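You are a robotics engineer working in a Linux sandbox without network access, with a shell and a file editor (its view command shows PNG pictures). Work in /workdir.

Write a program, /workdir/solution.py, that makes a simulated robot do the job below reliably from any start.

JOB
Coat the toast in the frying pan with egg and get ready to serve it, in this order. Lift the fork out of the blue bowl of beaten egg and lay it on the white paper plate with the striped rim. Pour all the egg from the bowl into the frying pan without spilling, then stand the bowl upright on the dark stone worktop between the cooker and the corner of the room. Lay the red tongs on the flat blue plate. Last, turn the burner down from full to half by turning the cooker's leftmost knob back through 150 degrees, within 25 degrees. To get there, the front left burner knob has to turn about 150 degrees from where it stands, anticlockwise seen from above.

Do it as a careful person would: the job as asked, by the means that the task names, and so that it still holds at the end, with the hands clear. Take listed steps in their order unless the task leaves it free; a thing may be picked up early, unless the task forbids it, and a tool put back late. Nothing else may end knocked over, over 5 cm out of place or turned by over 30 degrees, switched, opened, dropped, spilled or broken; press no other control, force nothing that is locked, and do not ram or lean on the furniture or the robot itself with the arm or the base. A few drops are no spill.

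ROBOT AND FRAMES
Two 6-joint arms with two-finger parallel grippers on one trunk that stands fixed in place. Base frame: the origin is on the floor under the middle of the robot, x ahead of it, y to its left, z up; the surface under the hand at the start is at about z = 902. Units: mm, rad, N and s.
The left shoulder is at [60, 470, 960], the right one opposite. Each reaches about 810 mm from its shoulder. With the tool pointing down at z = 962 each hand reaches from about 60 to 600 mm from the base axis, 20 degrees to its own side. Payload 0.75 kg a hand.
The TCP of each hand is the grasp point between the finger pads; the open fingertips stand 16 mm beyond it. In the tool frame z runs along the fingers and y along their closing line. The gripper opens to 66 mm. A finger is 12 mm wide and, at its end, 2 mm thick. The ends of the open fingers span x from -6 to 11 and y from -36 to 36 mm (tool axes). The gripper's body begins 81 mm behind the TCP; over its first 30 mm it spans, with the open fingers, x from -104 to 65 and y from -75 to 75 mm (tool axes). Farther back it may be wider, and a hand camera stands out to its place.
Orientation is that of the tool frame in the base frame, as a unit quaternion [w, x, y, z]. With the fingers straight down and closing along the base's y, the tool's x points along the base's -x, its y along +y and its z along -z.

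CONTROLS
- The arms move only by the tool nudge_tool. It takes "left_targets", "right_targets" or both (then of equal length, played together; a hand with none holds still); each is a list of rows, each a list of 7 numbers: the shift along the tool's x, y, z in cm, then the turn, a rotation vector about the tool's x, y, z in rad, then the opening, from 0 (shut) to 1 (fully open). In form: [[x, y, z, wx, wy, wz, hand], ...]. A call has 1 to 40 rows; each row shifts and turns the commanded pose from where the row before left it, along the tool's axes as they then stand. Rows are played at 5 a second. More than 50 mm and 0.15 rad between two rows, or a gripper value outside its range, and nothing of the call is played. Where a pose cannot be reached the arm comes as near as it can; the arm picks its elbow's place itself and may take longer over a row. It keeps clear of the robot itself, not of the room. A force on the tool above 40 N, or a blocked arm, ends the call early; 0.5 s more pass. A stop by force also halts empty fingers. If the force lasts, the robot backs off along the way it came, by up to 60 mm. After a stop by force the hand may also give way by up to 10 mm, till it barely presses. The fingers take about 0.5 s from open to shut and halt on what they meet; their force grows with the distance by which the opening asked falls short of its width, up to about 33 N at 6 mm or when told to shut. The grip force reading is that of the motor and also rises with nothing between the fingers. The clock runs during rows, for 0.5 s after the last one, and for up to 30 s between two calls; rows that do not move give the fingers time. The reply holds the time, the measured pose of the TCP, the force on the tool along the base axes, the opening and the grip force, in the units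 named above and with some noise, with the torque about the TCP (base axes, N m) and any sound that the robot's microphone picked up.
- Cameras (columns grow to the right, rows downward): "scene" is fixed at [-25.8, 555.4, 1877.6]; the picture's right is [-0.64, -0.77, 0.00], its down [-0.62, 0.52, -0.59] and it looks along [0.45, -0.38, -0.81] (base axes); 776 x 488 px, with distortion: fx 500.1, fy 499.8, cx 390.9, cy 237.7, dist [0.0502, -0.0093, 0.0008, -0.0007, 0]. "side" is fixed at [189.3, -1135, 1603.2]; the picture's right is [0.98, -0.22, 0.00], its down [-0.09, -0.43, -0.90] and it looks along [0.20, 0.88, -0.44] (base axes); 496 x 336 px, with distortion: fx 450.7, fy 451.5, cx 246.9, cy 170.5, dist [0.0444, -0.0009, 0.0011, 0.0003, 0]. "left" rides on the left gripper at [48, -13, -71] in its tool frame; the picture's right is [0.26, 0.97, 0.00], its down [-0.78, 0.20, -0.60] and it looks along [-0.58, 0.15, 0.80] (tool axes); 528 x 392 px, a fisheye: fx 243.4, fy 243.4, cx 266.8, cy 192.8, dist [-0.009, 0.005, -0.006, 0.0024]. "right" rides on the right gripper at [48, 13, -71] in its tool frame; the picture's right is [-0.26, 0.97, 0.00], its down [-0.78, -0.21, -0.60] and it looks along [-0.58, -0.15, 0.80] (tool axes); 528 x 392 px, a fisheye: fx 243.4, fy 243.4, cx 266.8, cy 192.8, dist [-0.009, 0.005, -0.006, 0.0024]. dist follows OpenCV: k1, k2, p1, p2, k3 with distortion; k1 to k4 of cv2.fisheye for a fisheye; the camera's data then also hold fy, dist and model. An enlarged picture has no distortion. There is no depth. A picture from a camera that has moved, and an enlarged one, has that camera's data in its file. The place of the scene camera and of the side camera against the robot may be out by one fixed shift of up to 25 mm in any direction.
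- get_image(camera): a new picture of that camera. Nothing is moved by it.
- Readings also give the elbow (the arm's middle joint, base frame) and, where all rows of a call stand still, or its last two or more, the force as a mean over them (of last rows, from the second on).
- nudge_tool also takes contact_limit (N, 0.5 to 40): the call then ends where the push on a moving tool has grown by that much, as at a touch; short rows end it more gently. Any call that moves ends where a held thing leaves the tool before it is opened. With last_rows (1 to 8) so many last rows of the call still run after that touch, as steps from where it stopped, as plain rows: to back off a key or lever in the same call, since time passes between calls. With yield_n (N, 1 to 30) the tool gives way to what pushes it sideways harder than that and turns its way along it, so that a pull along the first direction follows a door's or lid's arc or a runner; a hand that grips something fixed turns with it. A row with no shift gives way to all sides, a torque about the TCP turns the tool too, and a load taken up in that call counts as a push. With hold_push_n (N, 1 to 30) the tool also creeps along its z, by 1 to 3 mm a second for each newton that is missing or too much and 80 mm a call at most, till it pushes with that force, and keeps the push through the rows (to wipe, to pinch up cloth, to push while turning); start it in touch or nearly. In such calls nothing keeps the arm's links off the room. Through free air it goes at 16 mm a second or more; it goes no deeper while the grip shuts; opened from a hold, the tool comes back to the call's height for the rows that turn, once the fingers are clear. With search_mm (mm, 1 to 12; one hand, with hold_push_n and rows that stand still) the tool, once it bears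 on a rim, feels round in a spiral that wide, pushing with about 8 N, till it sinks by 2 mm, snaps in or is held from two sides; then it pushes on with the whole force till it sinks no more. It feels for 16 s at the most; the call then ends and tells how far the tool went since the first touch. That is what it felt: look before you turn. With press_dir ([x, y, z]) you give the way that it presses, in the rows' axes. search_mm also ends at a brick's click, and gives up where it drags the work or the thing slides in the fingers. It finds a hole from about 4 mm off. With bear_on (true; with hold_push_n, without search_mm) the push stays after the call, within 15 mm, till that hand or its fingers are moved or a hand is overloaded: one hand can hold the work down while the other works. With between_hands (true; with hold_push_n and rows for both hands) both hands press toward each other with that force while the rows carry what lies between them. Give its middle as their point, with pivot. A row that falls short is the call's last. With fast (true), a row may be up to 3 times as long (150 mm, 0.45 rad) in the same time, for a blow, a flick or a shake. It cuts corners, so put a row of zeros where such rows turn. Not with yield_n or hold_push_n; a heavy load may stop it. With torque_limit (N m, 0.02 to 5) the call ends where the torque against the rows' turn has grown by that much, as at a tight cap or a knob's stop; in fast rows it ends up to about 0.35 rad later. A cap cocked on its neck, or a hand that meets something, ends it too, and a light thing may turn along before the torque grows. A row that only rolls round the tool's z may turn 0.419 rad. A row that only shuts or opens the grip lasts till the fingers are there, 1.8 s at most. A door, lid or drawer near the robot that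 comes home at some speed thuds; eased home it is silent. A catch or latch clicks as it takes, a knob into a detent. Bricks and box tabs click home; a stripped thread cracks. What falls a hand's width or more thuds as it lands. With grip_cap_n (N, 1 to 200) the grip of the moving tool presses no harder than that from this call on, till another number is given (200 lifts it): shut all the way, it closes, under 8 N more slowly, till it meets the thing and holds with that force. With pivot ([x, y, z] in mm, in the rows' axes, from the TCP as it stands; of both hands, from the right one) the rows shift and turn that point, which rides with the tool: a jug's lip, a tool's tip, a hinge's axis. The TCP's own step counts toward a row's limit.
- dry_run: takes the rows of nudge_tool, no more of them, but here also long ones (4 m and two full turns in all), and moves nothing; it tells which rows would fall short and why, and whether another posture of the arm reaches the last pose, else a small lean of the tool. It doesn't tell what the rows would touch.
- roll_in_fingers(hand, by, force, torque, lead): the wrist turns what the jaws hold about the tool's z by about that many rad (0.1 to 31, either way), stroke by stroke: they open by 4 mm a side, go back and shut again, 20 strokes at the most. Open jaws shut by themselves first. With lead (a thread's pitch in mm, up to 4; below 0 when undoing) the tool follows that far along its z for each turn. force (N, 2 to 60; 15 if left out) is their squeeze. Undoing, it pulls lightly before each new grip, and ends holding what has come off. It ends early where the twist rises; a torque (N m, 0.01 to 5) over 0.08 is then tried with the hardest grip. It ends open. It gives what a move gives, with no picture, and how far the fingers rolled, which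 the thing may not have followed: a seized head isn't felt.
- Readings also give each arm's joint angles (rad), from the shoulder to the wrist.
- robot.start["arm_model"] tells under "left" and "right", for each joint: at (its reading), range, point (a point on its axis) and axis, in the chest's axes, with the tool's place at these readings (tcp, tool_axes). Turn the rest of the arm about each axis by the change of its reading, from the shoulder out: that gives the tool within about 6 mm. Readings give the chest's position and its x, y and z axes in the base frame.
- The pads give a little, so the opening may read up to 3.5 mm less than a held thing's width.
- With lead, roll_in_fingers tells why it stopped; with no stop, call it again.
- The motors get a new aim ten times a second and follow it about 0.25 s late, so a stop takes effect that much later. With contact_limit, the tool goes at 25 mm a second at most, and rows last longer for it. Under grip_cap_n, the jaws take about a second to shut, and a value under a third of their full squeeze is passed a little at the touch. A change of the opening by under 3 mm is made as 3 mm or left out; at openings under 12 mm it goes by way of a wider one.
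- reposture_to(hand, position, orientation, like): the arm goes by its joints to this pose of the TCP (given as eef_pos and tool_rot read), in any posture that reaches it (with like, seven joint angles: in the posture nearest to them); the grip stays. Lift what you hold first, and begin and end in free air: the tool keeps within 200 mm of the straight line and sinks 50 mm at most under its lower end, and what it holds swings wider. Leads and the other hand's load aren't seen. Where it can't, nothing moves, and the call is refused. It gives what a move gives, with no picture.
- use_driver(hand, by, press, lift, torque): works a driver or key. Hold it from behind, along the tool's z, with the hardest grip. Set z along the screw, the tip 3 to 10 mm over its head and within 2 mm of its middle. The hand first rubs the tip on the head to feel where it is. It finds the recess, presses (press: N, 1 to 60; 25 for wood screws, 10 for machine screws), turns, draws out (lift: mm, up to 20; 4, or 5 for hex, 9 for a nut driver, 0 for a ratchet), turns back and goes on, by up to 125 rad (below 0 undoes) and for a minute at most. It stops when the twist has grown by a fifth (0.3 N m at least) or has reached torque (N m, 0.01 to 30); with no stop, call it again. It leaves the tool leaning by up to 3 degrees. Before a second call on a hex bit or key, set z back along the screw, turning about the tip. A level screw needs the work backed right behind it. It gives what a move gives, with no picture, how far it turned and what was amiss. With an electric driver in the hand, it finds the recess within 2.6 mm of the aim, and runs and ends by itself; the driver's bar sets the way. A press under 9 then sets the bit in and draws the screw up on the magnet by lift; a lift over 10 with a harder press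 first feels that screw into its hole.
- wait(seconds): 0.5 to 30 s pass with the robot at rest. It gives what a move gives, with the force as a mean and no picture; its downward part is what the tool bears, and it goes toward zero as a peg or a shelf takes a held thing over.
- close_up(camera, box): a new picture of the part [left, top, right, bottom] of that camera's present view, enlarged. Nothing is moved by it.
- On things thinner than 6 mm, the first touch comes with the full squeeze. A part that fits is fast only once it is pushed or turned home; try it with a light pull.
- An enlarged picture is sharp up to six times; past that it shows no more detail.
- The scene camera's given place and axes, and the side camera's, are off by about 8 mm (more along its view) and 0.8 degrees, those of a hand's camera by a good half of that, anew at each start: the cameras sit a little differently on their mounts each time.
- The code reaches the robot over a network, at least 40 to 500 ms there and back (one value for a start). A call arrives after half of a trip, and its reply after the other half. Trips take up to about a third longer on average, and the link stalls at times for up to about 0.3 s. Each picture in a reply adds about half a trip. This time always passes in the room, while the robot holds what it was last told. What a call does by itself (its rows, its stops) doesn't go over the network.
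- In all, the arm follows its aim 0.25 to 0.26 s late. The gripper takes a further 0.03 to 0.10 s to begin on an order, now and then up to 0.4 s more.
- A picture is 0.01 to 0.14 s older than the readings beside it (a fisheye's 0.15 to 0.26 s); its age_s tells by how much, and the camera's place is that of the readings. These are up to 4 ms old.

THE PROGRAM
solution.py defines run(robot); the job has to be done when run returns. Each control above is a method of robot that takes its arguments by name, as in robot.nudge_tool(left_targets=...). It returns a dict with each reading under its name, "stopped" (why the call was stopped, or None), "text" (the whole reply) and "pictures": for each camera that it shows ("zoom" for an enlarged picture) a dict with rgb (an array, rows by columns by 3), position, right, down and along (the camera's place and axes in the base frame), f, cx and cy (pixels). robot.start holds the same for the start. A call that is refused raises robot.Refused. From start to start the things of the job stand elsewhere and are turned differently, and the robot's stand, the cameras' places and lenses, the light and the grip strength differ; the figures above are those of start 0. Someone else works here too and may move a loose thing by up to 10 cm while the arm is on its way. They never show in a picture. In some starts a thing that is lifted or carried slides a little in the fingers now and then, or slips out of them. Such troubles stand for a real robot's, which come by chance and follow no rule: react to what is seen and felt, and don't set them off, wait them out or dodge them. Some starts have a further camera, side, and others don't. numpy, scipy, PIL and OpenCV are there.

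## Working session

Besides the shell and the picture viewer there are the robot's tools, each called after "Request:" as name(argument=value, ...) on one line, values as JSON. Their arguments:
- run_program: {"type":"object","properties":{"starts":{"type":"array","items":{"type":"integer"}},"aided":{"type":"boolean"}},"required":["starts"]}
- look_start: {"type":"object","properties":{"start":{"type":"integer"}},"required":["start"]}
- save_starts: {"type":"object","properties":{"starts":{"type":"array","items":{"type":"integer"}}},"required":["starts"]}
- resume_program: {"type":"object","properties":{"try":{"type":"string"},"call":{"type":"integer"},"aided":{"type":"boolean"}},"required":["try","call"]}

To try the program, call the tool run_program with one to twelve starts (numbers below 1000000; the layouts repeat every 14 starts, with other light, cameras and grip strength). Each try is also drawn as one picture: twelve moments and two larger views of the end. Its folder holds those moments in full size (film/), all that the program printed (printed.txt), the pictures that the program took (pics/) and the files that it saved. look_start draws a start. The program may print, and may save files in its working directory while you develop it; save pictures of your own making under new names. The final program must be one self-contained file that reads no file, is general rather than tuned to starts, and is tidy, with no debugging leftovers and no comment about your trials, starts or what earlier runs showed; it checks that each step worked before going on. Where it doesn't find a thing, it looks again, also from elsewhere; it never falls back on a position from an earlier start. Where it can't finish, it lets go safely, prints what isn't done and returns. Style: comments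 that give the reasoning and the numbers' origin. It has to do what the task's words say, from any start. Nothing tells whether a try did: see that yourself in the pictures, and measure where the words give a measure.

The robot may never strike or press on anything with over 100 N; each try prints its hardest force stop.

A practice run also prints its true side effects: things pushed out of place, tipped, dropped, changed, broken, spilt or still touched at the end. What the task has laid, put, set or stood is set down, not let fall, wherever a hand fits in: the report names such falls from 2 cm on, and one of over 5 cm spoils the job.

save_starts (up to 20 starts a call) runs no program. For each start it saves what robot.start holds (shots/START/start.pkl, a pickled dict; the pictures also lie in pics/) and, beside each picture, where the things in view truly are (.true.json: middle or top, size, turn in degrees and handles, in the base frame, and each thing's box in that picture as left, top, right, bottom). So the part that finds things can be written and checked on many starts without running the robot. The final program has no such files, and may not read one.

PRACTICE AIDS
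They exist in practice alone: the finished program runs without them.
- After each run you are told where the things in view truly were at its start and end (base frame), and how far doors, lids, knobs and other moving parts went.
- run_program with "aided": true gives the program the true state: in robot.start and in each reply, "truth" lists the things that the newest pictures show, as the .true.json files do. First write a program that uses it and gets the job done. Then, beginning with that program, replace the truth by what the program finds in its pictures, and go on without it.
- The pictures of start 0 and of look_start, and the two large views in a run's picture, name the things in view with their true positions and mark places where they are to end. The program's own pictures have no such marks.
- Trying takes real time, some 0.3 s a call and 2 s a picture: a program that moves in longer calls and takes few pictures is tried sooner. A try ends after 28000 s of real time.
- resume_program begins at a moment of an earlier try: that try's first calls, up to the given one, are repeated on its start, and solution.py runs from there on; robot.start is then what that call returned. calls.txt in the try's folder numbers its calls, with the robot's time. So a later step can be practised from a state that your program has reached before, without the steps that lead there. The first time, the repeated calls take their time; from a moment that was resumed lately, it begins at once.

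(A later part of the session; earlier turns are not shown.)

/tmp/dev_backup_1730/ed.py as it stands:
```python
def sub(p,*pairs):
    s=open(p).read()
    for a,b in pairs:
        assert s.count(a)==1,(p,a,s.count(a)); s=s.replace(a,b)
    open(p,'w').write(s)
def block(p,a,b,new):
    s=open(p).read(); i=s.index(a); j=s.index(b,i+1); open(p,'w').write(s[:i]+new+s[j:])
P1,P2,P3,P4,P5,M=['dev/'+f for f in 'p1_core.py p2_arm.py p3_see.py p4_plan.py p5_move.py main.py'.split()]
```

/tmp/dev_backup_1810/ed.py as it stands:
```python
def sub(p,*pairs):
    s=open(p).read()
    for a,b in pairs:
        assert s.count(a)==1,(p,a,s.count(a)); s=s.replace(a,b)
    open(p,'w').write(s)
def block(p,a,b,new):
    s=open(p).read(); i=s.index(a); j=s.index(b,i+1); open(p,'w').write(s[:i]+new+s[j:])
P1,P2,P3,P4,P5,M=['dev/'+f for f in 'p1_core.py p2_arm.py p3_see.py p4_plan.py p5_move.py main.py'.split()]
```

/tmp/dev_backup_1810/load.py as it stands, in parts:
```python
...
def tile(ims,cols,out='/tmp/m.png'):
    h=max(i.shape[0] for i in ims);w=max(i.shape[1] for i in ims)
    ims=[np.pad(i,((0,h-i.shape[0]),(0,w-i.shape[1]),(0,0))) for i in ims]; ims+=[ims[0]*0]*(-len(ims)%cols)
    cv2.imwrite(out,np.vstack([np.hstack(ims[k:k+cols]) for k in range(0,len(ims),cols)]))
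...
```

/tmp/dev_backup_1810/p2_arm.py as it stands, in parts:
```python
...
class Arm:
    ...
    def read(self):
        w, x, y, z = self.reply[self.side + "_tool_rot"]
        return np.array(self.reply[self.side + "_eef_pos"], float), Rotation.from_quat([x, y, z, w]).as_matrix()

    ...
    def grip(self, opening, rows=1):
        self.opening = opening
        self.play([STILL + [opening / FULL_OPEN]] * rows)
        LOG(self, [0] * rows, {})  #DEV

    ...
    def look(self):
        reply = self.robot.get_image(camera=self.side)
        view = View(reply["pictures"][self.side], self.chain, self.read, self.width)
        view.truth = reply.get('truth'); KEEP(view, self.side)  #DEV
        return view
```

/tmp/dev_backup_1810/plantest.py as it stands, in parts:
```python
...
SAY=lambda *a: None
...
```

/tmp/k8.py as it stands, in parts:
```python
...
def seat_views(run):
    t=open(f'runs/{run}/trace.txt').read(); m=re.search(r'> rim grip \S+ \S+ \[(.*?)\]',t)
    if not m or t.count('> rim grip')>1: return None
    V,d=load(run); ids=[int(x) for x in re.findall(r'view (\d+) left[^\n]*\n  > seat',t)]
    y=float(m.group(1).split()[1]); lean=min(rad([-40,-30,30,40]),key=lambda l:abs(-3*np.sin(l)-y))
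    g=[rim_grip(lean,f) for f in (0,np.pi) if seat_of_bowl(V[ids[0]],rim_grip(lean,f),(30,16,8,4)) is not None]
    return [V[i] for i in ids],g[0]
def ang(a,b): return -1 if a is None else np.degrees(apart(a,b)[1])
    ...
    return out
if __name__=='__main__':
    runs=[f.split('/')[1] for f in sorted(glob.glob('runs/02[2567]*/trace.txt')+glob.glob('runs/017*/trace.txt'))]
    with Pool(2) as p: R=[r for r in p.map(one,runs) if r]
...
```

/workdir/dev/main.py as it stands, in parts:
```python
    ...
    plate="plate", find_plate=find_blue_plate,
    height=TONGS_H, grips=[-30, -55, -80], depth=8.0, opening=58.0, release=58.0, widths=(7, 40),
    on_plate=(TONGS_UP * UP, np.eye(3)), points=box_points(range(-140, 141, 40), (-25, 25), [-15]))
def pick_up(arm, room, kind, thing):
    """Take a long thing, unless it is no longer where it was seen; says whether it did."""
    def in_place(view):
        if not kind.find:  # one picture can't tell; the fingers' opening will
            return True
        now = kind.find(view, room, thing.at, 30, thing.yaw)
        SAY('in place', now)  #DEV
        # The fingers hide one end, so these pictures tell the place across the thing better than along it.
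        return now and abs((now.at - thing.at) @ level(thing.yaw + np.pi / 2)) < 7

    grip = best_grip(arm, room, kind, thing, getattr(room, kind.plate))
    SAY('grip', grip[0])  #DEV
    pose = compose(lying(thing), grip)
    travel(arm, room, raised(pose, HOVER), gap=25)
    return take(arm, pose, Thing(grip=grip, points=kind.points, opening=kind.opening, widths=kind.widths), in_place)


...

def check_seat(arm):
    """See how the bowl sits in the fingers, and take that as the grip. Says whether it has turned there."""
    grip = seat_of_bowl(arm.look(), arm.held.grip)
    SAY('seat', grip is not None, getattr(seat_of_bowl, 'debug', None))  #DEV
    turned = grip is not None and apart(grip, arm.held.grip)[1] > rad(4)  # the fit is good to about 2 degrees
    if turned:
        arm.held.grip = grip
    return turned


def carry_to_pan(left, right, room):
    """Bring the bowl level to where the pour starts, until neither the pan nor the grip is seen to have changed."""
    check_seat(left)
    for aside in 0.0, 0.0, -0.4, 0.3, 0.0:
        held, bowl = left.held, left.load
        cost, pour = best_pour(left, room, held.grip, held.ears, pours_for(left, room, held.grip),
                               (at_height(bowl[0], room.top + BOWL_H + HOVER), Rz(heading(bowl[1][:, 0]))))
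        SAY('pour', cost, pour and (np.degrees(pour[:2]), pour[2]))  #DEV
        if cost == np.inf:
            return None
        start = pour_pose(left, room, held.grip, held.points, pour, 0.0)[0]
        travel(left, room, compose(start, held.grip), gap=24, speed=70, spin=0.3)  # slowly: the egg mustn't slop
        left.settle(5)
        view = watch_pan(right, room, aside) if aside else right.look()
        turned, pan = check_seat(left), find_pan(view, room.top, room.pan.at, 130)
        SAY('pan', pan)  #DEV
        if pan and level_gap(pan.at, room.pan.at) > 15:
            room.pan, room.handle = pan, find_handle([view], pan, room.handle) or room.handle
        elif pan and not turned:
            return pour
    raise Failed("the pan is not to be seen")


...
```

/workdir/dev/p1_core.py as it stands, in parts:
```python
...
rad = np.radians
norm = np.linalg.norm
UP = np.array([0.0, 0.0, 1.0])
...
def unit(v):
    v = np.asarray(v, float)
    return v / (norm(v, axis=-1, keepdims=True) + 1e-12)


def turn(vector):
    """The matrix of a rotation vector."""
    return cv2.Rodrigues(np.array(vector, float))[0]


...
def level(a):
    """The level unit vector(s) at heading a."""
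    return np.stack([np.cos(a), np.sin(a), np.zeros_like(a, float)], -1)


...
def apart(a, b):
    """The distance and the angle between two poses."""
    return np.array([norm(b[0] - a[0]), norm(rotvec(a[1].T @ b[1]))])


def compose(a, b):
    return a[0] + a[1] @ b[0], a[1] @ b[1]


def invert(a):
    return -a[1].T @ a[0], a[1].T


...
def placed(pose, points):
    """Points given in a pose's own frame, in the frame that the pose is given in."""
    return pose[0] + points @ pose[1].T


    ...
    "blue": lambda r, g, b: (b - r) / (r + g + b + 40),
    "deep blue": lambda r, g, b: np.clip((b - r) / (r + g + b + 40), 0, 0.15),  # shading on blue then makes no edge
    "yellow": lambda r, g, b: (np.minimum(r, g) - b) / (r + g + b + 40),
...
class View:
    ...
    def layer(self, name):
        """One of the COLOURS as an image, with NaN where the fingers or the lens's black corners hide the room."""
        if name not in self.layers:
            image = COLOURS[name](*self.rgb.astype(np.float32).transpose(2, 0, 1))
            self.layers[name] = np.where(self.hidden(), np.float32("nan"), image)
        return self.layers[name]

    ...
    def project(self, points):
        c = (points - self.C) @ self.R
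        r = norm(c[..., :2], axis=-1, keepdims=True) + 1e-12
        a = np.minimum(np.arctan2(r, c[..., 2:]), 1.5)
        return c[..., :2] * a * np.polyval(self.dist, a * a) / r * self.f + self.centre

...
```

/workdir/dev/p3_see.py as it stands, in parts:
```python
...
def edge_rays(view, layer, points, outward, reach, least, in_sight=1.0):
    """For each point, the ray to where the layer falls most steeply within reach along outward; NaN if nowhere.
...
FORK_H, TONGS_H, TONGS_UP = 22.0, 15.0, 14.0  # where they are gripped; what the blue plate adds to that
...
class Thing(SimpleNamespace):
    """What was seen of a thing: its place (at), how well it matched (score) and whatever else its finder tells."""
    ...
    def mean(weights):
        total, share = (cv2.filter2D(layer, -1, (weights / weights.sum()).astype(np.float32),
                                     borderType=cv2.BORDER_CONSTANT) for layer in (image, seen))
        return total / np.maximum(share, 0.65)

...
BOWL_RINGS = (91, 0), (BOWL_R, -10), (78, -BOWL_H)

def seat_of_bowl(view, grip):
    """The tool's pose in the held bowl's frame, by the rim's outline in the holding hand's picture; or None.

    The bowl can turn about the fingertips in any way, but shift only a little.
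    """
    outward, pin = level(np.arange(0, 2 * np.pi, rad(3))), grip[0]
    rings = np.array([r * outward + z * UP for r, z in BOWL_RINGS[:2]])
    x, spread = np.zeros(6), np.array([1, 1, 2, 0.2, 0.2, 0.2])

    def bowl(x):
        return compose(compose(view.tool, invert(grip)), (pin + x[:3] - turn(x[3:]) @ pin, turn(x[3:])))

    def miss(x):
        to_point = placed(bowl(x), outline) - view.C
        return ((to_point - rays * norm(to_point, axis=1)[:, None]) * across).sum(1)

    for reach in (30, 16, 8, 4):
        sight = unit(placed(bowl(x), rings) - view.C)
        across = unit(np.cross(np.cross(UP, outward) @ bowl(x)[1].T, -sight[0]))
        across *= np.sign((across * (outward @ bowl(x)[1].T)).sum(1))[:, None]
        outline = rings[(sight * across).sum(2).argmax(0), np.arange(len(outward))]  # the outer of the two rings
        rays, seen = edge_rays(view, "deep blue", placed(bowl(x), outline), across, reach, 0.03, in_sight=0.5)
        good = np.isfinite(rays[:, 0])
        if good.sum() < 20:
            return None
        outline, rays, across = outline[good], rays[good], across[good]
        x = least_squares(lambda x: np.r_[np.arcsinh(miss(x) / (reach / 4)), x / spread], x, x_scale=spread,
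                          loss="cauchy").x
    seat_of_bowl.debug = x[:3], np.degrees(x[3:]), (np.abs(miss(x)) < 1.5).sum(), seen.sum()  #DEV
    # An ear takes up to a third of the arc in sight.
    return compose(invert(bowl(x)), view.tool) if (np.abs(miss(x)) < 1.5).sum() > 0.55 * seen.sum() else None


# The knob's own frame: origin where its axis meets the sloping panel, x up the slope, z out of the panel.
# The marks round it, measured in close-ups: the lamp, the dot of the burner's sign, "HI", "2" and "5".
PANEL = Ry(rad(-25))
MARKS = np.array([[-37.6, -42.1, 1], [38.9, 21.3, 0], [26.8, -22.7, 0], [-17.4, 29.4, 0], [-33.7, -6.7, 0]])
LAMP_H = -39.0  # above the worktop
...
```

```bash
cd /workdir && for r in runs/02[567]*; do echo $r; grep -E "> seat|> pour|> pan \(|> stand" $r/trace.txt | sed 's/array//g; s/  */ /g' | cut -c1-110 | head -18; done 2>/dev/null | head -90; cat dev/load.py; cat dev/show.py
```

```text
runs/025_start56
 > pan (([615.2, 47. , 966.9]), score=0.003)
 > pan (([615.1, 47. , 967.3]), score=0.002) 
 > seat True (([-0.5, -0. , 0.9]), ([0.1, 0.4, 2.5]), 50, 62)
 > pour 15.668 (([-135., 135.]), 15)
 > seat True (([-0.1, -0. , 12.2]), ([5.8, 0.6, 0.6]), 37, 66)
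 > pan (([613.7, 45.3, 967.3]), score=0.001)
 > pour 6.172 (([-135., 135.]), 0)
 > seat True (([ 3. , 0. , -0.8]), ([-5.5, -5.2, -1.1]), 47, 60)
 > pan (([614.2, 46.3, 966.6]), score=0.001)
 > pour 11.995 (([-150., 120.]), 15)
 > seat True (([ 0.5, 0. , -1.1]), ([ 0.5, 0. , -0. ]), 46, 59)
 > pan (([612.6, 45.8, 968.5]), score=0.001)
 > seat True (([ 0.4, 0. , -0.4]), ([-0.6, 0.2, -0.5]), 46, 60)
 > seat True (([ 0.6, 0.1, -1. ]), ([-0.3, -0. , 0.2]), 43, 60)
 > seat True (([ 0.1, 0. , -1.4]), ([-1.2, 1.2, 0.8]), 50, 62)
 > seat True (([ 0.3, 0.1, -2.3]), ([-1.1, 1.9, 1.4]), 49, 62)
 > seat True (([ 0.1, 0. , -4. ]), ([-1.3, 2.6, 1.8]), 49, 61)
 > seat True (([-0. , 0. , -0.3]), ([-1.3, 2.9, 1.2]), 47, 62)
runs/025_start58
 > pan (([543.6, -11.5, 966.9]), score=0.002)
 > pan (([543.3, -10.3, 967.7]), score=0.002) 
 > seat True (([0. , 0. , 3.5]), ([-4.3, -4.9, -0.4]), 45, 58)
 > pour 10.043 (([-135., 120.]), 0)
 > seat True (([0.8, 0. , 0.1]), ([-10.6, -5.7, 2.9]), 43, 57)
 > pan (([542.9, -10.5, 968.3]), score=0.001)
 > pour 21.774 (([-135., 135.]), 30)
 > seat True (([ 0.8, 0.1, -0.6]), ([-0. , 2.6, -0.3]), 35, 57)
 > pan (([542.9, -10.3, 968.3]), score=0.002)
 > seat True (([ 0.2, -0. , 1.1]), ([ 2.5, 0.8, -0.2]), 41, 57)
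 > seat True (([ 1.4, 0. , -0.4]), ([ 0.2, 0.5, -1.1]), 44, 56)
 > seat True (([ 0.6, 0. , -0.2]), ([1.2, 3.5, 0.1]), 46, 58)
 > seat True (([ 0.3, 0. , -0.2]), ([2.7, 6.3, 0.5]), 45, 59)
 > seat True (([ 0.1, 0. , -0.1]), ([-1. , 0.3, -0.6]), 47, 59)
 > seat True (([-0.2, -0. , 1.2]), ([1.8, 4.1, 0.1]), 37, 62)
 > stand [495. 256.4 973.9]
 > seat True (([0.8, 0. , 0.3]), ([-3. , -5.1, -0. ]), 45, 59)
 > pan (([542.7, -10.6, 968.1]), score=0.002) 
runs/026_start112
 > pan (([615.5, 47.6, 965.3]), score=0.003)
 > pan (([615.4, 48. , 966.1]), score=0.002) 
 > seat True (([-0.2, -0. , 0.3]), ([-0.2, 0.7, 2.6]), 47, 60)
 > pour 13.803 (([-135., 135.]), 15)
 > seat True (([ 1. , 0.1, 14.1]), ([ 4.9, -2.4, -0. ]), 45, 62)
 > pan (([614.8, 47.6, 966.3]), score=0.001)
 > pour 6.063 (([-135., 135.]), 0)
 > seat True (([ 2.1, 0. , -0.8]), ([-3. , -0.8, -1.3]), 41, 59)
 > pan (([615.3, 48.8, 965.3]), score=0.001)
 > seat True (([ 3.3, 0. , -0.7]), ([-4. , -1.4, -2.7]), 46, 58)
 > seat True (([ 0.3, 0. , -0.6]), ([-0.2, -0.3, -0.1]), 45, 57)
 > seat True (([ 0.3, 0.1, -1.4]), ([-1.3, 0.1, 0. ]), 45, 57)
 > seat True (([ 0.2, 0.1, -1.1]), ([-0.9, 0.4, 0.2]), 45, 57)
 > seat True (([ 0.2, 0.1, -3.1]), ([-1.5, 1.2, 0.8]), 45, 57)
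 > seat True (([-0.2, 0.1, 0. ]), ([-2. , 1. , 0.4]), 42, 58)
 > stand [575.1 329.6 971.5]
 > seat True (([-0.1, 0.1, -0.8]), ([-2.1, 1.2, -0.2]), 47, 58)
 > pan (([616.2, 47.2, 967.1]), score=0.002) 
runs/026_start56
 > pan (([615.3, 47. , 967. ]), score=0.003)
 > pan (([615. , 47.2, 967.5]), score=0.002) 
 > seat True (([-0.9, -0. , 1.2]), ([0.6, 0.3, 2.3]), 50, 63)
 > pour 15.432 (([-135., 135.]), 15)
 > seat True (([-0.2, -0. , 6.6]), ([3.7, 1.6, 1.1]), 40, 65)
 > pan (([615.9, 48.8, 965.4]), score=0.001)
 > pour 11.746 (([-150., 120.]), 15)
 > seat True (([-0.4, -0. , 1.3]), ([3.2, 2. , 1. ]), 38, 68)
 > pan (([615.8, 48.7, 965.5]), score=0.001)
 > seat True (([1.5, 0. , 0.3]), ([-2.5, -3.4, -0.2]), 52, 64)
 > seat True (([0.2, 0. , 0.1]), ([-0.5, -0.3, 0.2]), 46, 63)
 > seat True (([ 0.5, 0. , -0.8]), ([-1.1, 0.5, 0.3]), 50, 63)
 > seat True (([ 0.1, 0. , -0.3]), ([-2. , 0.5, -0.1]), 51, 63)
 > seat True (([ 0.3, 0. , -3.4]), ([-1.3, 0.7, 1.1]), 49, 61)
 > seat True (([-0. , 0. , 0.3]), ([-0.1, 1.3, 0.7]), 44, 64)
 > stand [575.9 328.7 972.6]
 > seat True (([ 0. , 0. , -0.4]), ([-3.7, 1.3, 1.1]), 51, 63)
 > pan (([614.9, 47.1, 967.3]), score=0.002) 
runs/026_start70
 > pan (([615.1, 47.5, 967. ]), score=0.003)
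 > pan (([615.3, 47.3, 966.8]), score=0.002) 
 > seat True (([-0.6, -0. , 1.2]), ([-0.8, -0.5, 2.3]), 45, 56)
 > pour 14.919 (([-135., 135.]), 15)
 > seat True (([-0.2, -0. , 5.8]), ([ 0.2, -2.8, 1.7]), 38, 55)
 > pan (([614. , 47.2, 966.4]), score=0.001)
 > seat True (([-0.1, 0. , 0.5]), ([-2.6, -2.7, 2.1]), 38, 54)
 > seat True (([-0.2, -0. , 1.7]), ([ 0.3, -0.5, -0.3]), 39, 54)
 > seat True (([-0.2, -0. , 1.4]), ([1.6, 2.3, 1.1]), 44, 56)
 > seat True (([0.1, 0. , 0.1]), ([1.5, 2.6, 2.2]), 45, 57)
 > seat True (([ 0.3, 0. , -0.1]), ([1.8, 3. , 1.8]), 45, 57)
 > seat True (([-0.4, -0. , 0.7]), ([0.5, 3.1, 1.4]), 45, 57)
 > stand [575. 329.1 972.5]
import pickle,sys,time,glob,os
exec(open('/workdir/dev/p1_core.py').read())
exec(open('/workdir/dev/p0_dev.py').read())
for f in sorted(glob.glob('/workdir/dev/p[2-8]*.py')): exec(open(f).read())
np.set_printoptions(precision=1,suppress=True,linewidth=200)
_st=pickle.load(open('/workdir/shots/1/start.pkl','rb'))
def load(run):
    d=pickle.load(open(f'/workdir/runs/{run}/log.pkl','rb')); V=[]
    ch={h:Chain(h,_st['arm_model'][h],[0,0,960]) for h in('left','right')}
    for x in d['views']:
        v=View.__new__(View); v.__dict__.update(x); v.layers={}
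        if x.get('model',1) is None: V.append(None); continue
        if len(v.dist)==4: v.dist=np.r_[v.dist[::-1],1]
        if x['chain']:
            v.chain=ch['left' if x['chain'][0]<0 else 'right']; v.chain.adopt(x['chain'][1])
        V.append(v)
    d['ch']=ch
    return V,d
def ortho(v,o,a,b,ra,rb,s=4,grid=10,gamma=1.0):
    A=np.arange(ra[0],ra[1],1/s);B=np.arange(rb[0],rb[1],1/s)
    P=np.array(o,float)+A[None,:,None]*np.array(a,float)+B[:,None,None]*np.array(b,float)
    im=(255*(v.sample(P)/255.)**gamma).astype(np.uint8)[...,::-1].copy(); ov=im.copy()
    for k in range(int(np.ceil(ra[0]/grid))*grid,int(ra[1]),grid):
        x=int((k-ra[0])*s); cv2.line(ov,(x,0),(x,len(B)),(0,255,0) if k else (0,0,255),1); cv2.putText(im,str(k),(x+1,10),0,0.33,(255,255,0),1); cv2.putText(ov,str(k),(x+1,10),0,0.33,(255,255,0),1)
    for k in range(int(np.ceil(rb[0]/grid))*grid,int(rb[1]),grid):
        y=int((k-rb[0])*s); cv2.line(ov,(0,y),(len(A),y),(0,255,0) if k else (0,0,255),1); cv2.putText(im,str(k),(0,y-1),0,0.33,(255,255,0),1); cv2.putText(ov,str(k),(0,y-1),0,0.33,(255,255,0),1)
    return cv2.addWeighted(im,0.7,ov,0.3,0)
def tile(ims,cols,out='/tmp/m.png'):
    h=max(i.shape[0] for i in ims);w=max(i.shape[1] for i in ims)
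    ims=[np.pad(i,((0,h-i.shape[0]),(0,w-i.shape[1]),(0,0))) for i in ims]; ims+=[ims[0]*0]*(-len(ims)%cols)
    cv2.imwrite(out,np.vstack([np.hstack(ims[k:k+cols]) for k in range(0,len(ims),cols)]))
def tri(obs):
    O=np.array([v.C for v,_ in obs]);D=np.array([(v.bearings(u)@v.R.T)[0] for v,u in obs]);M=np.eye(3)-D[:,:,None]*D[:,None,:]
    x=np.linalg.solve(M.sum(0),np.einsum('nij,nj->i',M,O)); return x,norm(np.einsum('nij,nj->ni',M,x-O),axis=1)
exec(open('/workdir/dev/load.py').read())
# show.py cols run:i,j run:k ...
ims=[]
for a in sys.argv[2:]:
    run,ids=a.split(':'); V,d=load(run)
    for i in map(int,ids.split(',')):
        im=V[i].rgb[...,::-1].copy(); cv2.putText(im,f'{run} {i}',(3,14),0,0.5,(0,255,255),1); ims.append(im)
tile(ims,int(sys.argv[1]))
```

```bash
cd /workdir && cat > /tmp/k9.py <<'E'
exec(open('/tmp/k8.py').read().split("SS={")[0])
ims=[]
for run in sys.argv[1:]:
    V,g=seat_views(run)
    for v in V[:3]:
        im=v.rgb[...,::-1].copy()
        for r,z in BOWL_RINGS[:2]:
            P=placed(compose(v.tool,invert(g)),r*level(np.arange(0,6.28,.05))+z*UP)
            for u in v.project(P): cv2.circle(im,(int(round(u[0])),int(round(u[1]))),0,(0,0,255) if z==0 else (0,255,0),1)
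        ims.append(im)
tile(ims,3)
E
python3 /tmp/k9.py 026_start112 025_start58 025_start56
```

```text
(no output)
```

View /tmp/m.png

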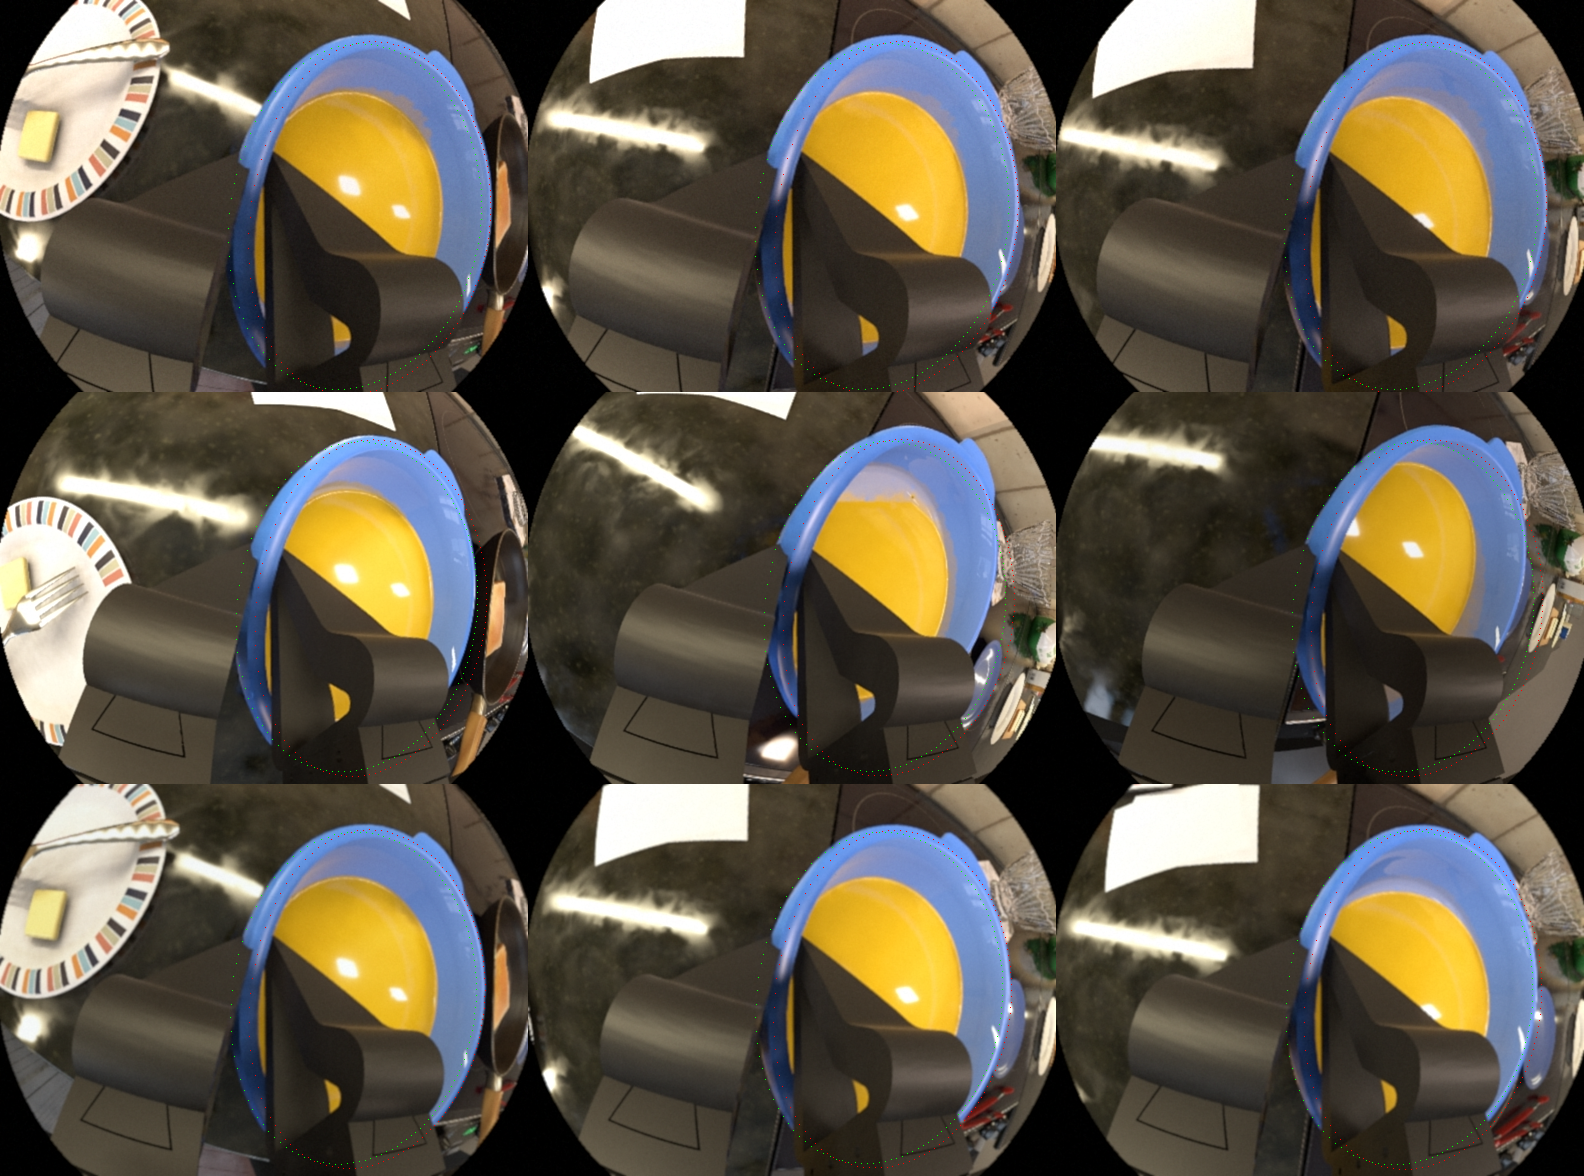

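```bash
cd /workdir && cat > /tmp/k10.py <<'E'
exec(open('/tmp/k8.py').read().split("SS={")[0])
def seat2(view, grip):
    outward, pin = level(np.arange(0, 2 * np.pi, rad(3))), grip[0]
    rings = np.array([r * outward + z * UP for r, z in BOWL_RINGS[:2]])
    x, spread = np.zeros(6), np.array([1, 1, 2, 0.2, 0.2, 0.2])
    def bowl(x):
        return compose(compose(view.tool, invert(grip)), (pin + x[:3] - turn(x[3:]) @ pin, turn(x[3:])))
    def edges(x, reach):
        sight = unit(placed(bowl(x), rings) - view.C)
        across = unit(np.cross(np.cross(UP, outward) @ bowl(x)[1].T, -sight[0]))
        across *= np.sign((across * (outward @ bowl(x)[1].T)).sum(1))[:, None]
        outline = rings[(sight * across).sum(2).argmax(0), np.arange(len(outward))]
        rays, seen = edge_rays(view, "deep blue", placed(bowl(x), outline), across, reach, 0.03, in_sight=0.5)
        return outline[seen], rays[seen], across[seen]
    def miss(x, outline, rays, across):
        to_point = placed(bowl(x), outline) - view.C
        return np.nan_to_num(((to_point - rays * norm(to_point, axis=1)[:, None]) * across).sum(1), nan=99)
    def support(x): return (np.abs(miss(x,*edges(x,4)))<1.5).mean()
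    for reach in (30, 16, 8, 4):
        e=edges(x,reach)
        if len(e[0])<20: return None,0,0
        x = least_squares(lambda x: np.r_[np.arcsinh(miss(x,*e) / (reach / 4)), x / spread], x, x_scale=spread, loss="cauchy").x
    return compose(invert(bowl(x)), view.tool), support(0*x), support(x)
def change(a,b):
    A,B=[v.layer('blue')>0.1 for v in (a,b)]
    n,l=cv2.connectedComponents(A.astype(np.uint8)); A=l==np.bincount(l[A]).argmax()
    A=ndimage.binary_fill_holes(A); yb=(b.layer('blue')>0.03)|(b.layer('yellow')>0.15)|(b.layer('white')>0.6)
    return (ndimage.binary_erosion(A,iterations=2)&~yb&np.isfinite(b.layer('blue'))).sum()
def one(run):
    s=seat_views(run)
    if not s: return None
    V,g=s; out=[]; ref=V[0]
    for k,v in enumerate(V):
        n,s0,s1=seat2(v,g); a=ang(n,g); c=change(ref,v)
        take= n is not None and s1>0.55 and (k==0 or s1>s0+0.15)
        out.append(f"{'*' if take else ''}{a:.0f}/{s0*100:.0f}>{s1*100:.0f}/{c}")
        if take: g=n; ref=v
    return run+' '+'  '.join(out)
if __name__=='__main__':
    runs=[f.split('/')[1] for f in sorted(glob.glob('runs/02[2567]*/trace.txt')+glob.glob('runs/017*/trace.txt'))]
    with Pool(2) as p:
        for r in p.map(one,runs):
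            if r: print(r)
E
time python3 /tmp/k10.py
```

```text
017_start31 *2/47>74/0  *2/48>78/51  *1/62>78/36  1/79>78/0  *1/43>74/148  1/69>80/518  *1/62>79/1101  *1/28>80/0  1/73>73/46
017_start32 *3/36>78/0  *1/53>80/0  1/75>80/37  *0/63>80/41  1/78>78/160  *1/60>79/787  1/79>79/1617  *1/42>78/0  0/78>80/256
017_start33 *2/39>80/0  *2/51>79/24  1/78>78/95  *5/53>80/685  2/68>71/58  3/70>78/209  *3/44>78/109  1/78>80/306  1/71>79/683  *1/37>70/0  1/79>80/185
017_start34 *3/29>79/0  *2/54>71/56  1/73>78/87  *6/27>77/469  *4/0>78/369  1/79>79/202  1/70>77/670  *1/42>74/0  2/79>79/20
017_start35 *2/60>80/0  *2/48>75/56  0/67>81/162  *1/39>79/500  *2/30>76/29  1/77>81/362  1/78>81/840  *1/27>80/0  2/72>72/3
017_start36 *3/37>81/45  *3/43>92/208  *1/69>87/37  1/91>92/1  0/87>83/0  *5/0>80/0  *4/24>80/168  1/76>80/163  *1/45>80/0  1/79>80/25
017_start37 *3/4>78/16  *2/52>75/69  1/74>79/58  *6/36>77/74  *2/36>78/42  1/69>78/443  *1/59>78/1030  *1/35>75/56  *5/62>77/305
017_start38 *6/43>75/8  7/54>67/170  *2/50>75/372  2/62>76/25  *3/42>78/310  *4/20>75/0  *4/8>75/210  1/76>78/736  *1/45>77/0  1/77>78/7
017_start39 *4/17>81/0  3/56>71/0  *2/47>79/328  1/79>79/0  *3/0>75/104  1/78>75/596  *3/40>75/1096  1/62>67/0  *3/49>75/85
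022_start40 *4/38>82/0  10/56>58/280  *2/52>80/16  *4/10>81/962  1/70>82/103  *1/60>82/110  *4/11>82/216  *3/21>83/774  1/83>83/1309  *2/22>78/0  1/84>84/151
022_start41 *3/53>80/0  10/76>60/0  *2/66>83/50  1/80>80/0  *3/18>82/71  1/81>82/371  1/77>81/887  *2/37>81/0  3/69>81/108
022_start43 *1/66>78/0  *10/49>75/799  6/58>67/67  4/53>67/218  *1/54>77/35  2/69>77/0  *9/0>77/0  *1/32>75/384  1/77>79/725  *1/53>79/0  2/75>78/0
022_start44 *3/27>77/0  1/77>77/0  *2/53>77/16  1/66>75/0  *2/57>80/298  1/76>80/1019  *1/57>80/1514  1/63>77/0  *3/37>76/117
022_start46 *2/13>77/0  5/49>62/14  *1/53>79/10  *2/41>80/371  1/75>80/5  1/81>80/0  1/72>77/0  1/74>81/7  *1/61>80/251  *1/23>79/0  1/79>76/41
022_start47 *2/56>77/0  *6/37>82/618  3/73>67/165  *1/50>77/59  7/75>69/0  *5/12>76/74  2/67>78/348  1/76>78/959  *1/41>72/0  1/78>78/177
022_start48 *2/44>78/0  *1/55>73/3  *9/38>77/1482  7/77>66/0  *8/0>79/344  *1/55>77/321  1/66>79/793  *1/25>79/0  1/78>76/0
022_start49 *1/25>77/0  *9/22>79/982  1/73>79/26  *1/62>80/24  1/77>80/0  *5/10>78/224  1/80>80/573  2/71>79/1698  *2/39>73/0  *8/53>79/35
025_start56 *2/11>81/0  *5/36>57/89  *7/39>77/31  *0/58>80/927  *2/51>77/6  1/70>75/200  *1/29>78/363  1/81>79/313  1/69>79/1703  *2/29>80/0  1/75>81/0
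025_start58 *7/25>78/0  *12/22>75/433  3/63>61/23  3/61>72/2  1/70>79/112  *4/25>79/0  *3/36>76/65  1/73>80/489  4/58>59/0  2/71>76/90
026_start112 *3/8>80/0  6/61>73/1  *1/49>70/9  2/75>80/50  *2/53>78/179  1/77>80/215  *1/52>80/851  1/80>80/1544  *1/41>80/0  0/80>80/0
026_start56 *2/16>81/0  *4/43>62/1  4/42>56/6  *4/42>80/413  1/67>70/0  1/76>81/13  *2/45>79/327  *1/30>83/2294  *1/32>69/0  *3/41>81/229
026_start70 *2/44>79/0  *2/47>72/21  1/58>70/178  *1/54>77/226  *3/20>79/149  1/72>79/397  1/74>79/1551  *1/47>79/0  1/76>78/0
026_start84 *3/34>81/0  *2/52>76/0  1/76>76/124  1/76>79/104  1/76>80/62  1/79>80/251  2/74>80/260  *1/27>76/282  *2/49>73/37
026_start98 *3/24>81/0  *7/25>73/603  4/62>59/87  0/71>73/68  *2/43>74/169  *3/25>76/29  0/79>75/189  1/79>81/728  *2/62>79/113  *4/53>80/3
027_start51 *2/18>80/0  3/63>60/0  *2/47>80/30  1/80>79/10  1/75>80/28  *1/59>78/306  1/80>80/785  *1/41>78/0  *4/53>80/114
real	0m7.648s
user	0m12.331s
sys	0m0.940s
```

```bash
cd /workdir && cp -r dev /tmp/dev_backup_2110 && python3 - <<'E'
exec(open('dev/ed.py').read())
block(P3,'def seat_of_bowl',"# The knob's own frame",'''def seat_of_bowl(view, grip):
    """The tool's pose in the held bowl's frame, by the rim's outline in the holding hand's picture.

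    The bowl can turn about the fingertips in any way, but shift only a little. The given grip stands unless another
    explains clearly more of the outline: the blue plate, seen just behind the rim, can draw the fit aside.
    """
    outward, pin = level(np.arange(0, 2 * np.pi, rad(3))), grip[0]
    rings = np.array([r * outward + z * UP for r, z in BOWL_RINGS[:2]])
    x, spread = np.zeros(6), np.array([1, 1, 2, 0.2, 0.2, 0.2])

    def bowl(x):
        return compose(compose(view.tool, invert(grip)), (pin + x[:3] - turn(x[3:]) @ pin, turn(x[3:])))

    def edges(x, reach):
        sight = unit(placed(bowl(x), rings) - view.C)
        across = unit(np.cross(np.cross(UP, outward) @ bowl(x)[1].T, -sight[0]))
        across *= np.sign((across * (outward @ bowl(x)[1].T)).sum(1))[:, None]
        outline = rings[(sight * across).sum(2).argmax(0), np.arange(len(outward))]  # the outer of the two rings
        rays, seen = edge_rays(view, "deep blue", placed(bowl(x), outline), across, reach, 0.03, in_sight=0.5)
        return outline[seen], rays[seen], across[seen]

    def miss(x, outline, rays, across):
        to_point = placed(bowl(x), outline) - view.C
        return np.nan_to_num(((to_point - rays * norm(to_point, axis=1)[:, None]) * across).sum(1), nan=99)

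    for reach in (30, 16, 8, 4):
        found = edges(x, reach)
        x = least_squares(lambda x: np.r_[np.arcsinh(miss(x, *found) / (reach / 4)), x / spread], x, x_scale=spread,
                          loss="cauchy").x
    before, now = (np.abs(miss(y, *edges(y, 4))) < 1.5 for y in (0 * x, x))
    seat_of_bowl.debug = x[:3], np.degrees(x[3:]), before.mean(), now.mean(), len(now)  #DEV
    if min(len(before), len(now)) < 30 or now.mean() < max(0.65, before.mean() + 0.15):  # the ears take about 0.2
        return grip
    return compose(invert(bowl(x)), view.tool)


''')
block(M,'def check_seat','def carry_to_pan','''def check_seat(arm):
    """See how the bowl sits in the fingers, and take that as the grip. Says whether it has turned there."""
    before, arm.held.grip = arm.held.grip, seat_of_bowl(arm.look(), arm.held.grip)
    SAY('seat', before is not arm.held.grip, getattr(seat_of_bowl, 'debug', None))  #DEV
    return apart(before, arm.held.grip)[1] > rad(5)  # less shifts the lip by under 15 mm, which the plans allow for


''')
sub(M,('for aside in 0.0, 0.0, -0.4, 0.3, 0.0:','for aside in 0.0, 0.0, 0.0, -0.4, 0.3, 0.0, 0.0:'),
 ('''    height=TONGS_H, grips=[-30, -55, -80], depth=8.0, opening=58.0, release=58.0, widths=(7, 40),''',
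  '''    height=TONGS_H, grips=[0, -15, -30, -55, -80], depth=8.0, opening=66.0, release=66.0, widths=(5, 40),'''),
 ('''    return take(arm, pose, Thing(grip=grip, points=kind.points, opening=kind.opening, widths=kind.widths), in_place)''',
  '''    # Off its balance it may swing down between the pads, by up to some 25 degrees; so much room is kept under it.
    droop = 0.1 + min(abs(grip[0][0]), 30) / 90
    points = kind.points - droop * np.abs(kind.points[:, :1] - grip[0][0]) * UP
    return take(arm, pose, Thing(grip=grip, points=points, opening=kind.opening, widths=kind.widths), in_place)'''))
E
grep -n "kind.release\|release" dev/main.py; grep -n "grip \[" runs/02[567]*/trace.txt | cut -c1-100; cat dev/plantest.py
```

```text
86:# depth: from the TCP down to the gripped part. opening and release: 9 mm a side more than their width there.
92:    height=FORK_H, grips=[0], depth=5.0, opening=30.0, release=30.0, widths=(1, 24),
100:    height=TONGS_H, grips=[0, -15, -30, -55, -80], depth=8.0, opening=66.0, release=66.0, widths=(5, 40),
141:            return put_down(arm, pose, kind.release)
runs/025_start56/trace.txt:66:  > grip [0. 0. 5.]
runs/025_start56/trace.txt:169:  > grip [-25.3  -0.    6.5]
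runs/025_start56/trace.txt:179:  > grip [-25.3  -0.    6.5]
runs/025_start58/trace.txt:66:  > grip [0. 0. 5.]
runs/025_start58/trace.txt:162:  > grip [-31.7   0.    7.8]
runs/026_start112/trace.txt:66:  > grip [0. 0. 5.]
runs/026_start112/trace.txt:162:  > grip [-25.3  -0.    6.5]
runs/026_start56/trace.txt:66:  > grip [0. 0. 5.]
runs/026_start56/trace.txt:162:  > grip [-25.3  -0.    6.5]
runs/026_start70/trace.txt:66:  > grip [0. 0. 5.]
runs/026_start70/trace.txt:158:  > grip [-25.3  -0.    6.5]
runs/026_start84/trace.txt:66:  > grip [0. 0. 5.]
runs/026_start84/trace.txt:158:  > grip [-25.3  -0.    6.5]
runs/026_start98/trace.txt:69:  > grip [0. 0. 5.]
runs/026_start98/trace.txt:167:  > grip [-25.3  -0.    6.5]
runs/027_start51/trace.txt:66:  > grip [-1.   0.   4.9]
runs/027_start51/trace.txt:159:  > grip [-33.3   0.    7.3]
exec(open('/workdir/dev/load.py').read())
exec(open('/workdir/dev/main.py').read())
import json
def layout(s):
    d={}
    for f in glob.glob(f'/workdir/shots/{s}/pics/*.true.json'):
        for t in json.load(open(f))['things']: d[t['name']]=t
    r=Room(); r.top=914.; c=lambda n,z: at_height(d[n]['centre'],914+z)
    r.bowl=Thing(at=c('plastic bowl',57),ears=rad(d['plastic bowl']['yaw'])); r.paper=Thing(at=c('paper plate',12)); r.plate=Thing(at=c('side plate',18))
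    y=rad(d['frying pan']['yaw']); r.pan=Thing(at=c('frying pan',53)-87*level(y)); r.handle=Thing(yaw=y)
    r.knob=Thing(at=np.array(d['front left burner knob']['pivot']),axes=PANEL,pointer=rad(60))
    r.tongs=Thing(at=c('tongs',15)-[15,0,0],yaw=rad(-90)); r.fork=Thing(at=c('plastic bowl',22),yaw=rad(-6 if s else -175))
    return r
class Rb: start=_st
def arms():
    L,Rr=Arm(Rb,'left'),Arm(Rb,'right')
    return L,Rr
SAY=lambda *a: None
def lean_of(g): return np.degrees(np.arcsin(g[1][0,2])).round(), int(g[1][1,1]<0)
def test(room,tag=''):
    L,Rr=arms(); out=[tag]
    for arm,kind,th,pl in ((L,FORK,room.fork,room.paper),(Rr,TONGS,room.tongs,room.plate)):
        t=time.time()
        try:
            g=best_grip(arm,room,kind,th,pl); c,p=best_lay(arm,room,kind,g,pl,lying(th))
            out.append(f"{kind.name} lean,flip={lean_of(g)} m={arm.chain.margin(*raised(compose(lying(th),g),80)):.0f} lay c={c:.0f} yaw={np.degrees(heading(p[1][:,0])):.0f} roll={np.degrees(np.arcsin(p[1][2,1])):.0f} m={arm.chain.margin(*raised(compose(p,g),50)):.0f} {time.time()-t:.1f}s")
        except Failed as e: out.append(str(e))
    t=time.time()
    try:
        yaw,g=best_rim_grip(L,room); t1=time.time()-t; b=room.bowl; room.bowl=None; ears=b.ears-yaw
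        c,pour=best_pour(L,room,g,ears,pours_for(L,room,g),(b.at+80*UP,Rz(yaw))); P=bowl_points(ears)
        hs=[pour_pose(L,room,g,P,pour,a) for a in rad([0,11,22,33,44,66,100])]
        out.append(f"\n    bowl yaw={np.degrees(yaw):.0f} lean={np.degrees(np.arcsin(g[0][1]/12)):.0f} camz={g[1][2,0]:.1f} c={c:.0f} pour={np.degrees(pour[:2])},{pour[2]} h={np.array([h for _,h in hs]).round()} m={np.array([L.chain.margin(*compose(p,g)) for p,_ in hs]).round()} {t1:.1f}s")
        L.held=Thing(grip=g,points=P); q=compose(hs[0][0],g); L.reply=dict(L.reply,left_eef_pos=q[0],left_tool_rot=np.roll(Rotation.from_matrix(q[1]).as_quat(),1))
        t=time.time(); p=best_stand(L,room); out.append(f"stand {p[0][:2]-room.knob.at[:2]} {np.degrees(heading(p[1][:,0])):.0f} {time.time()-t:.1f}s"); room.bowl=b
    except Failed as e: out.append(str(e))
    t=time.time()
    try: best_turn(L,room,rad(150)); out.append(f"\n    turn {np.array(NOTES['turn'])} {time.time()-t:.1f}s")
    except Failed as e: out.append(str(e))
    print(*out,sep=' | ')
if __name__=='__main__' and len(sys.argv)==1:
    for s in range(14): test(layout(s),s)

if __name__=='__main__' and len(sys.argv)>1:
    rng=np.random.default_rng(0)
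    for s in (0,1,3,12,13):
      for name in sys.argv[1:]:
        for a in rad([0,90,180,270]):
            r=layout(s); d=90*level(a); th=getattr(r,name); th.at=th.at+d
            if name=='bowl': r.fork.at=r.fork.at+d
            test(r,f'{s} {name} {d[:2].round()}')
```

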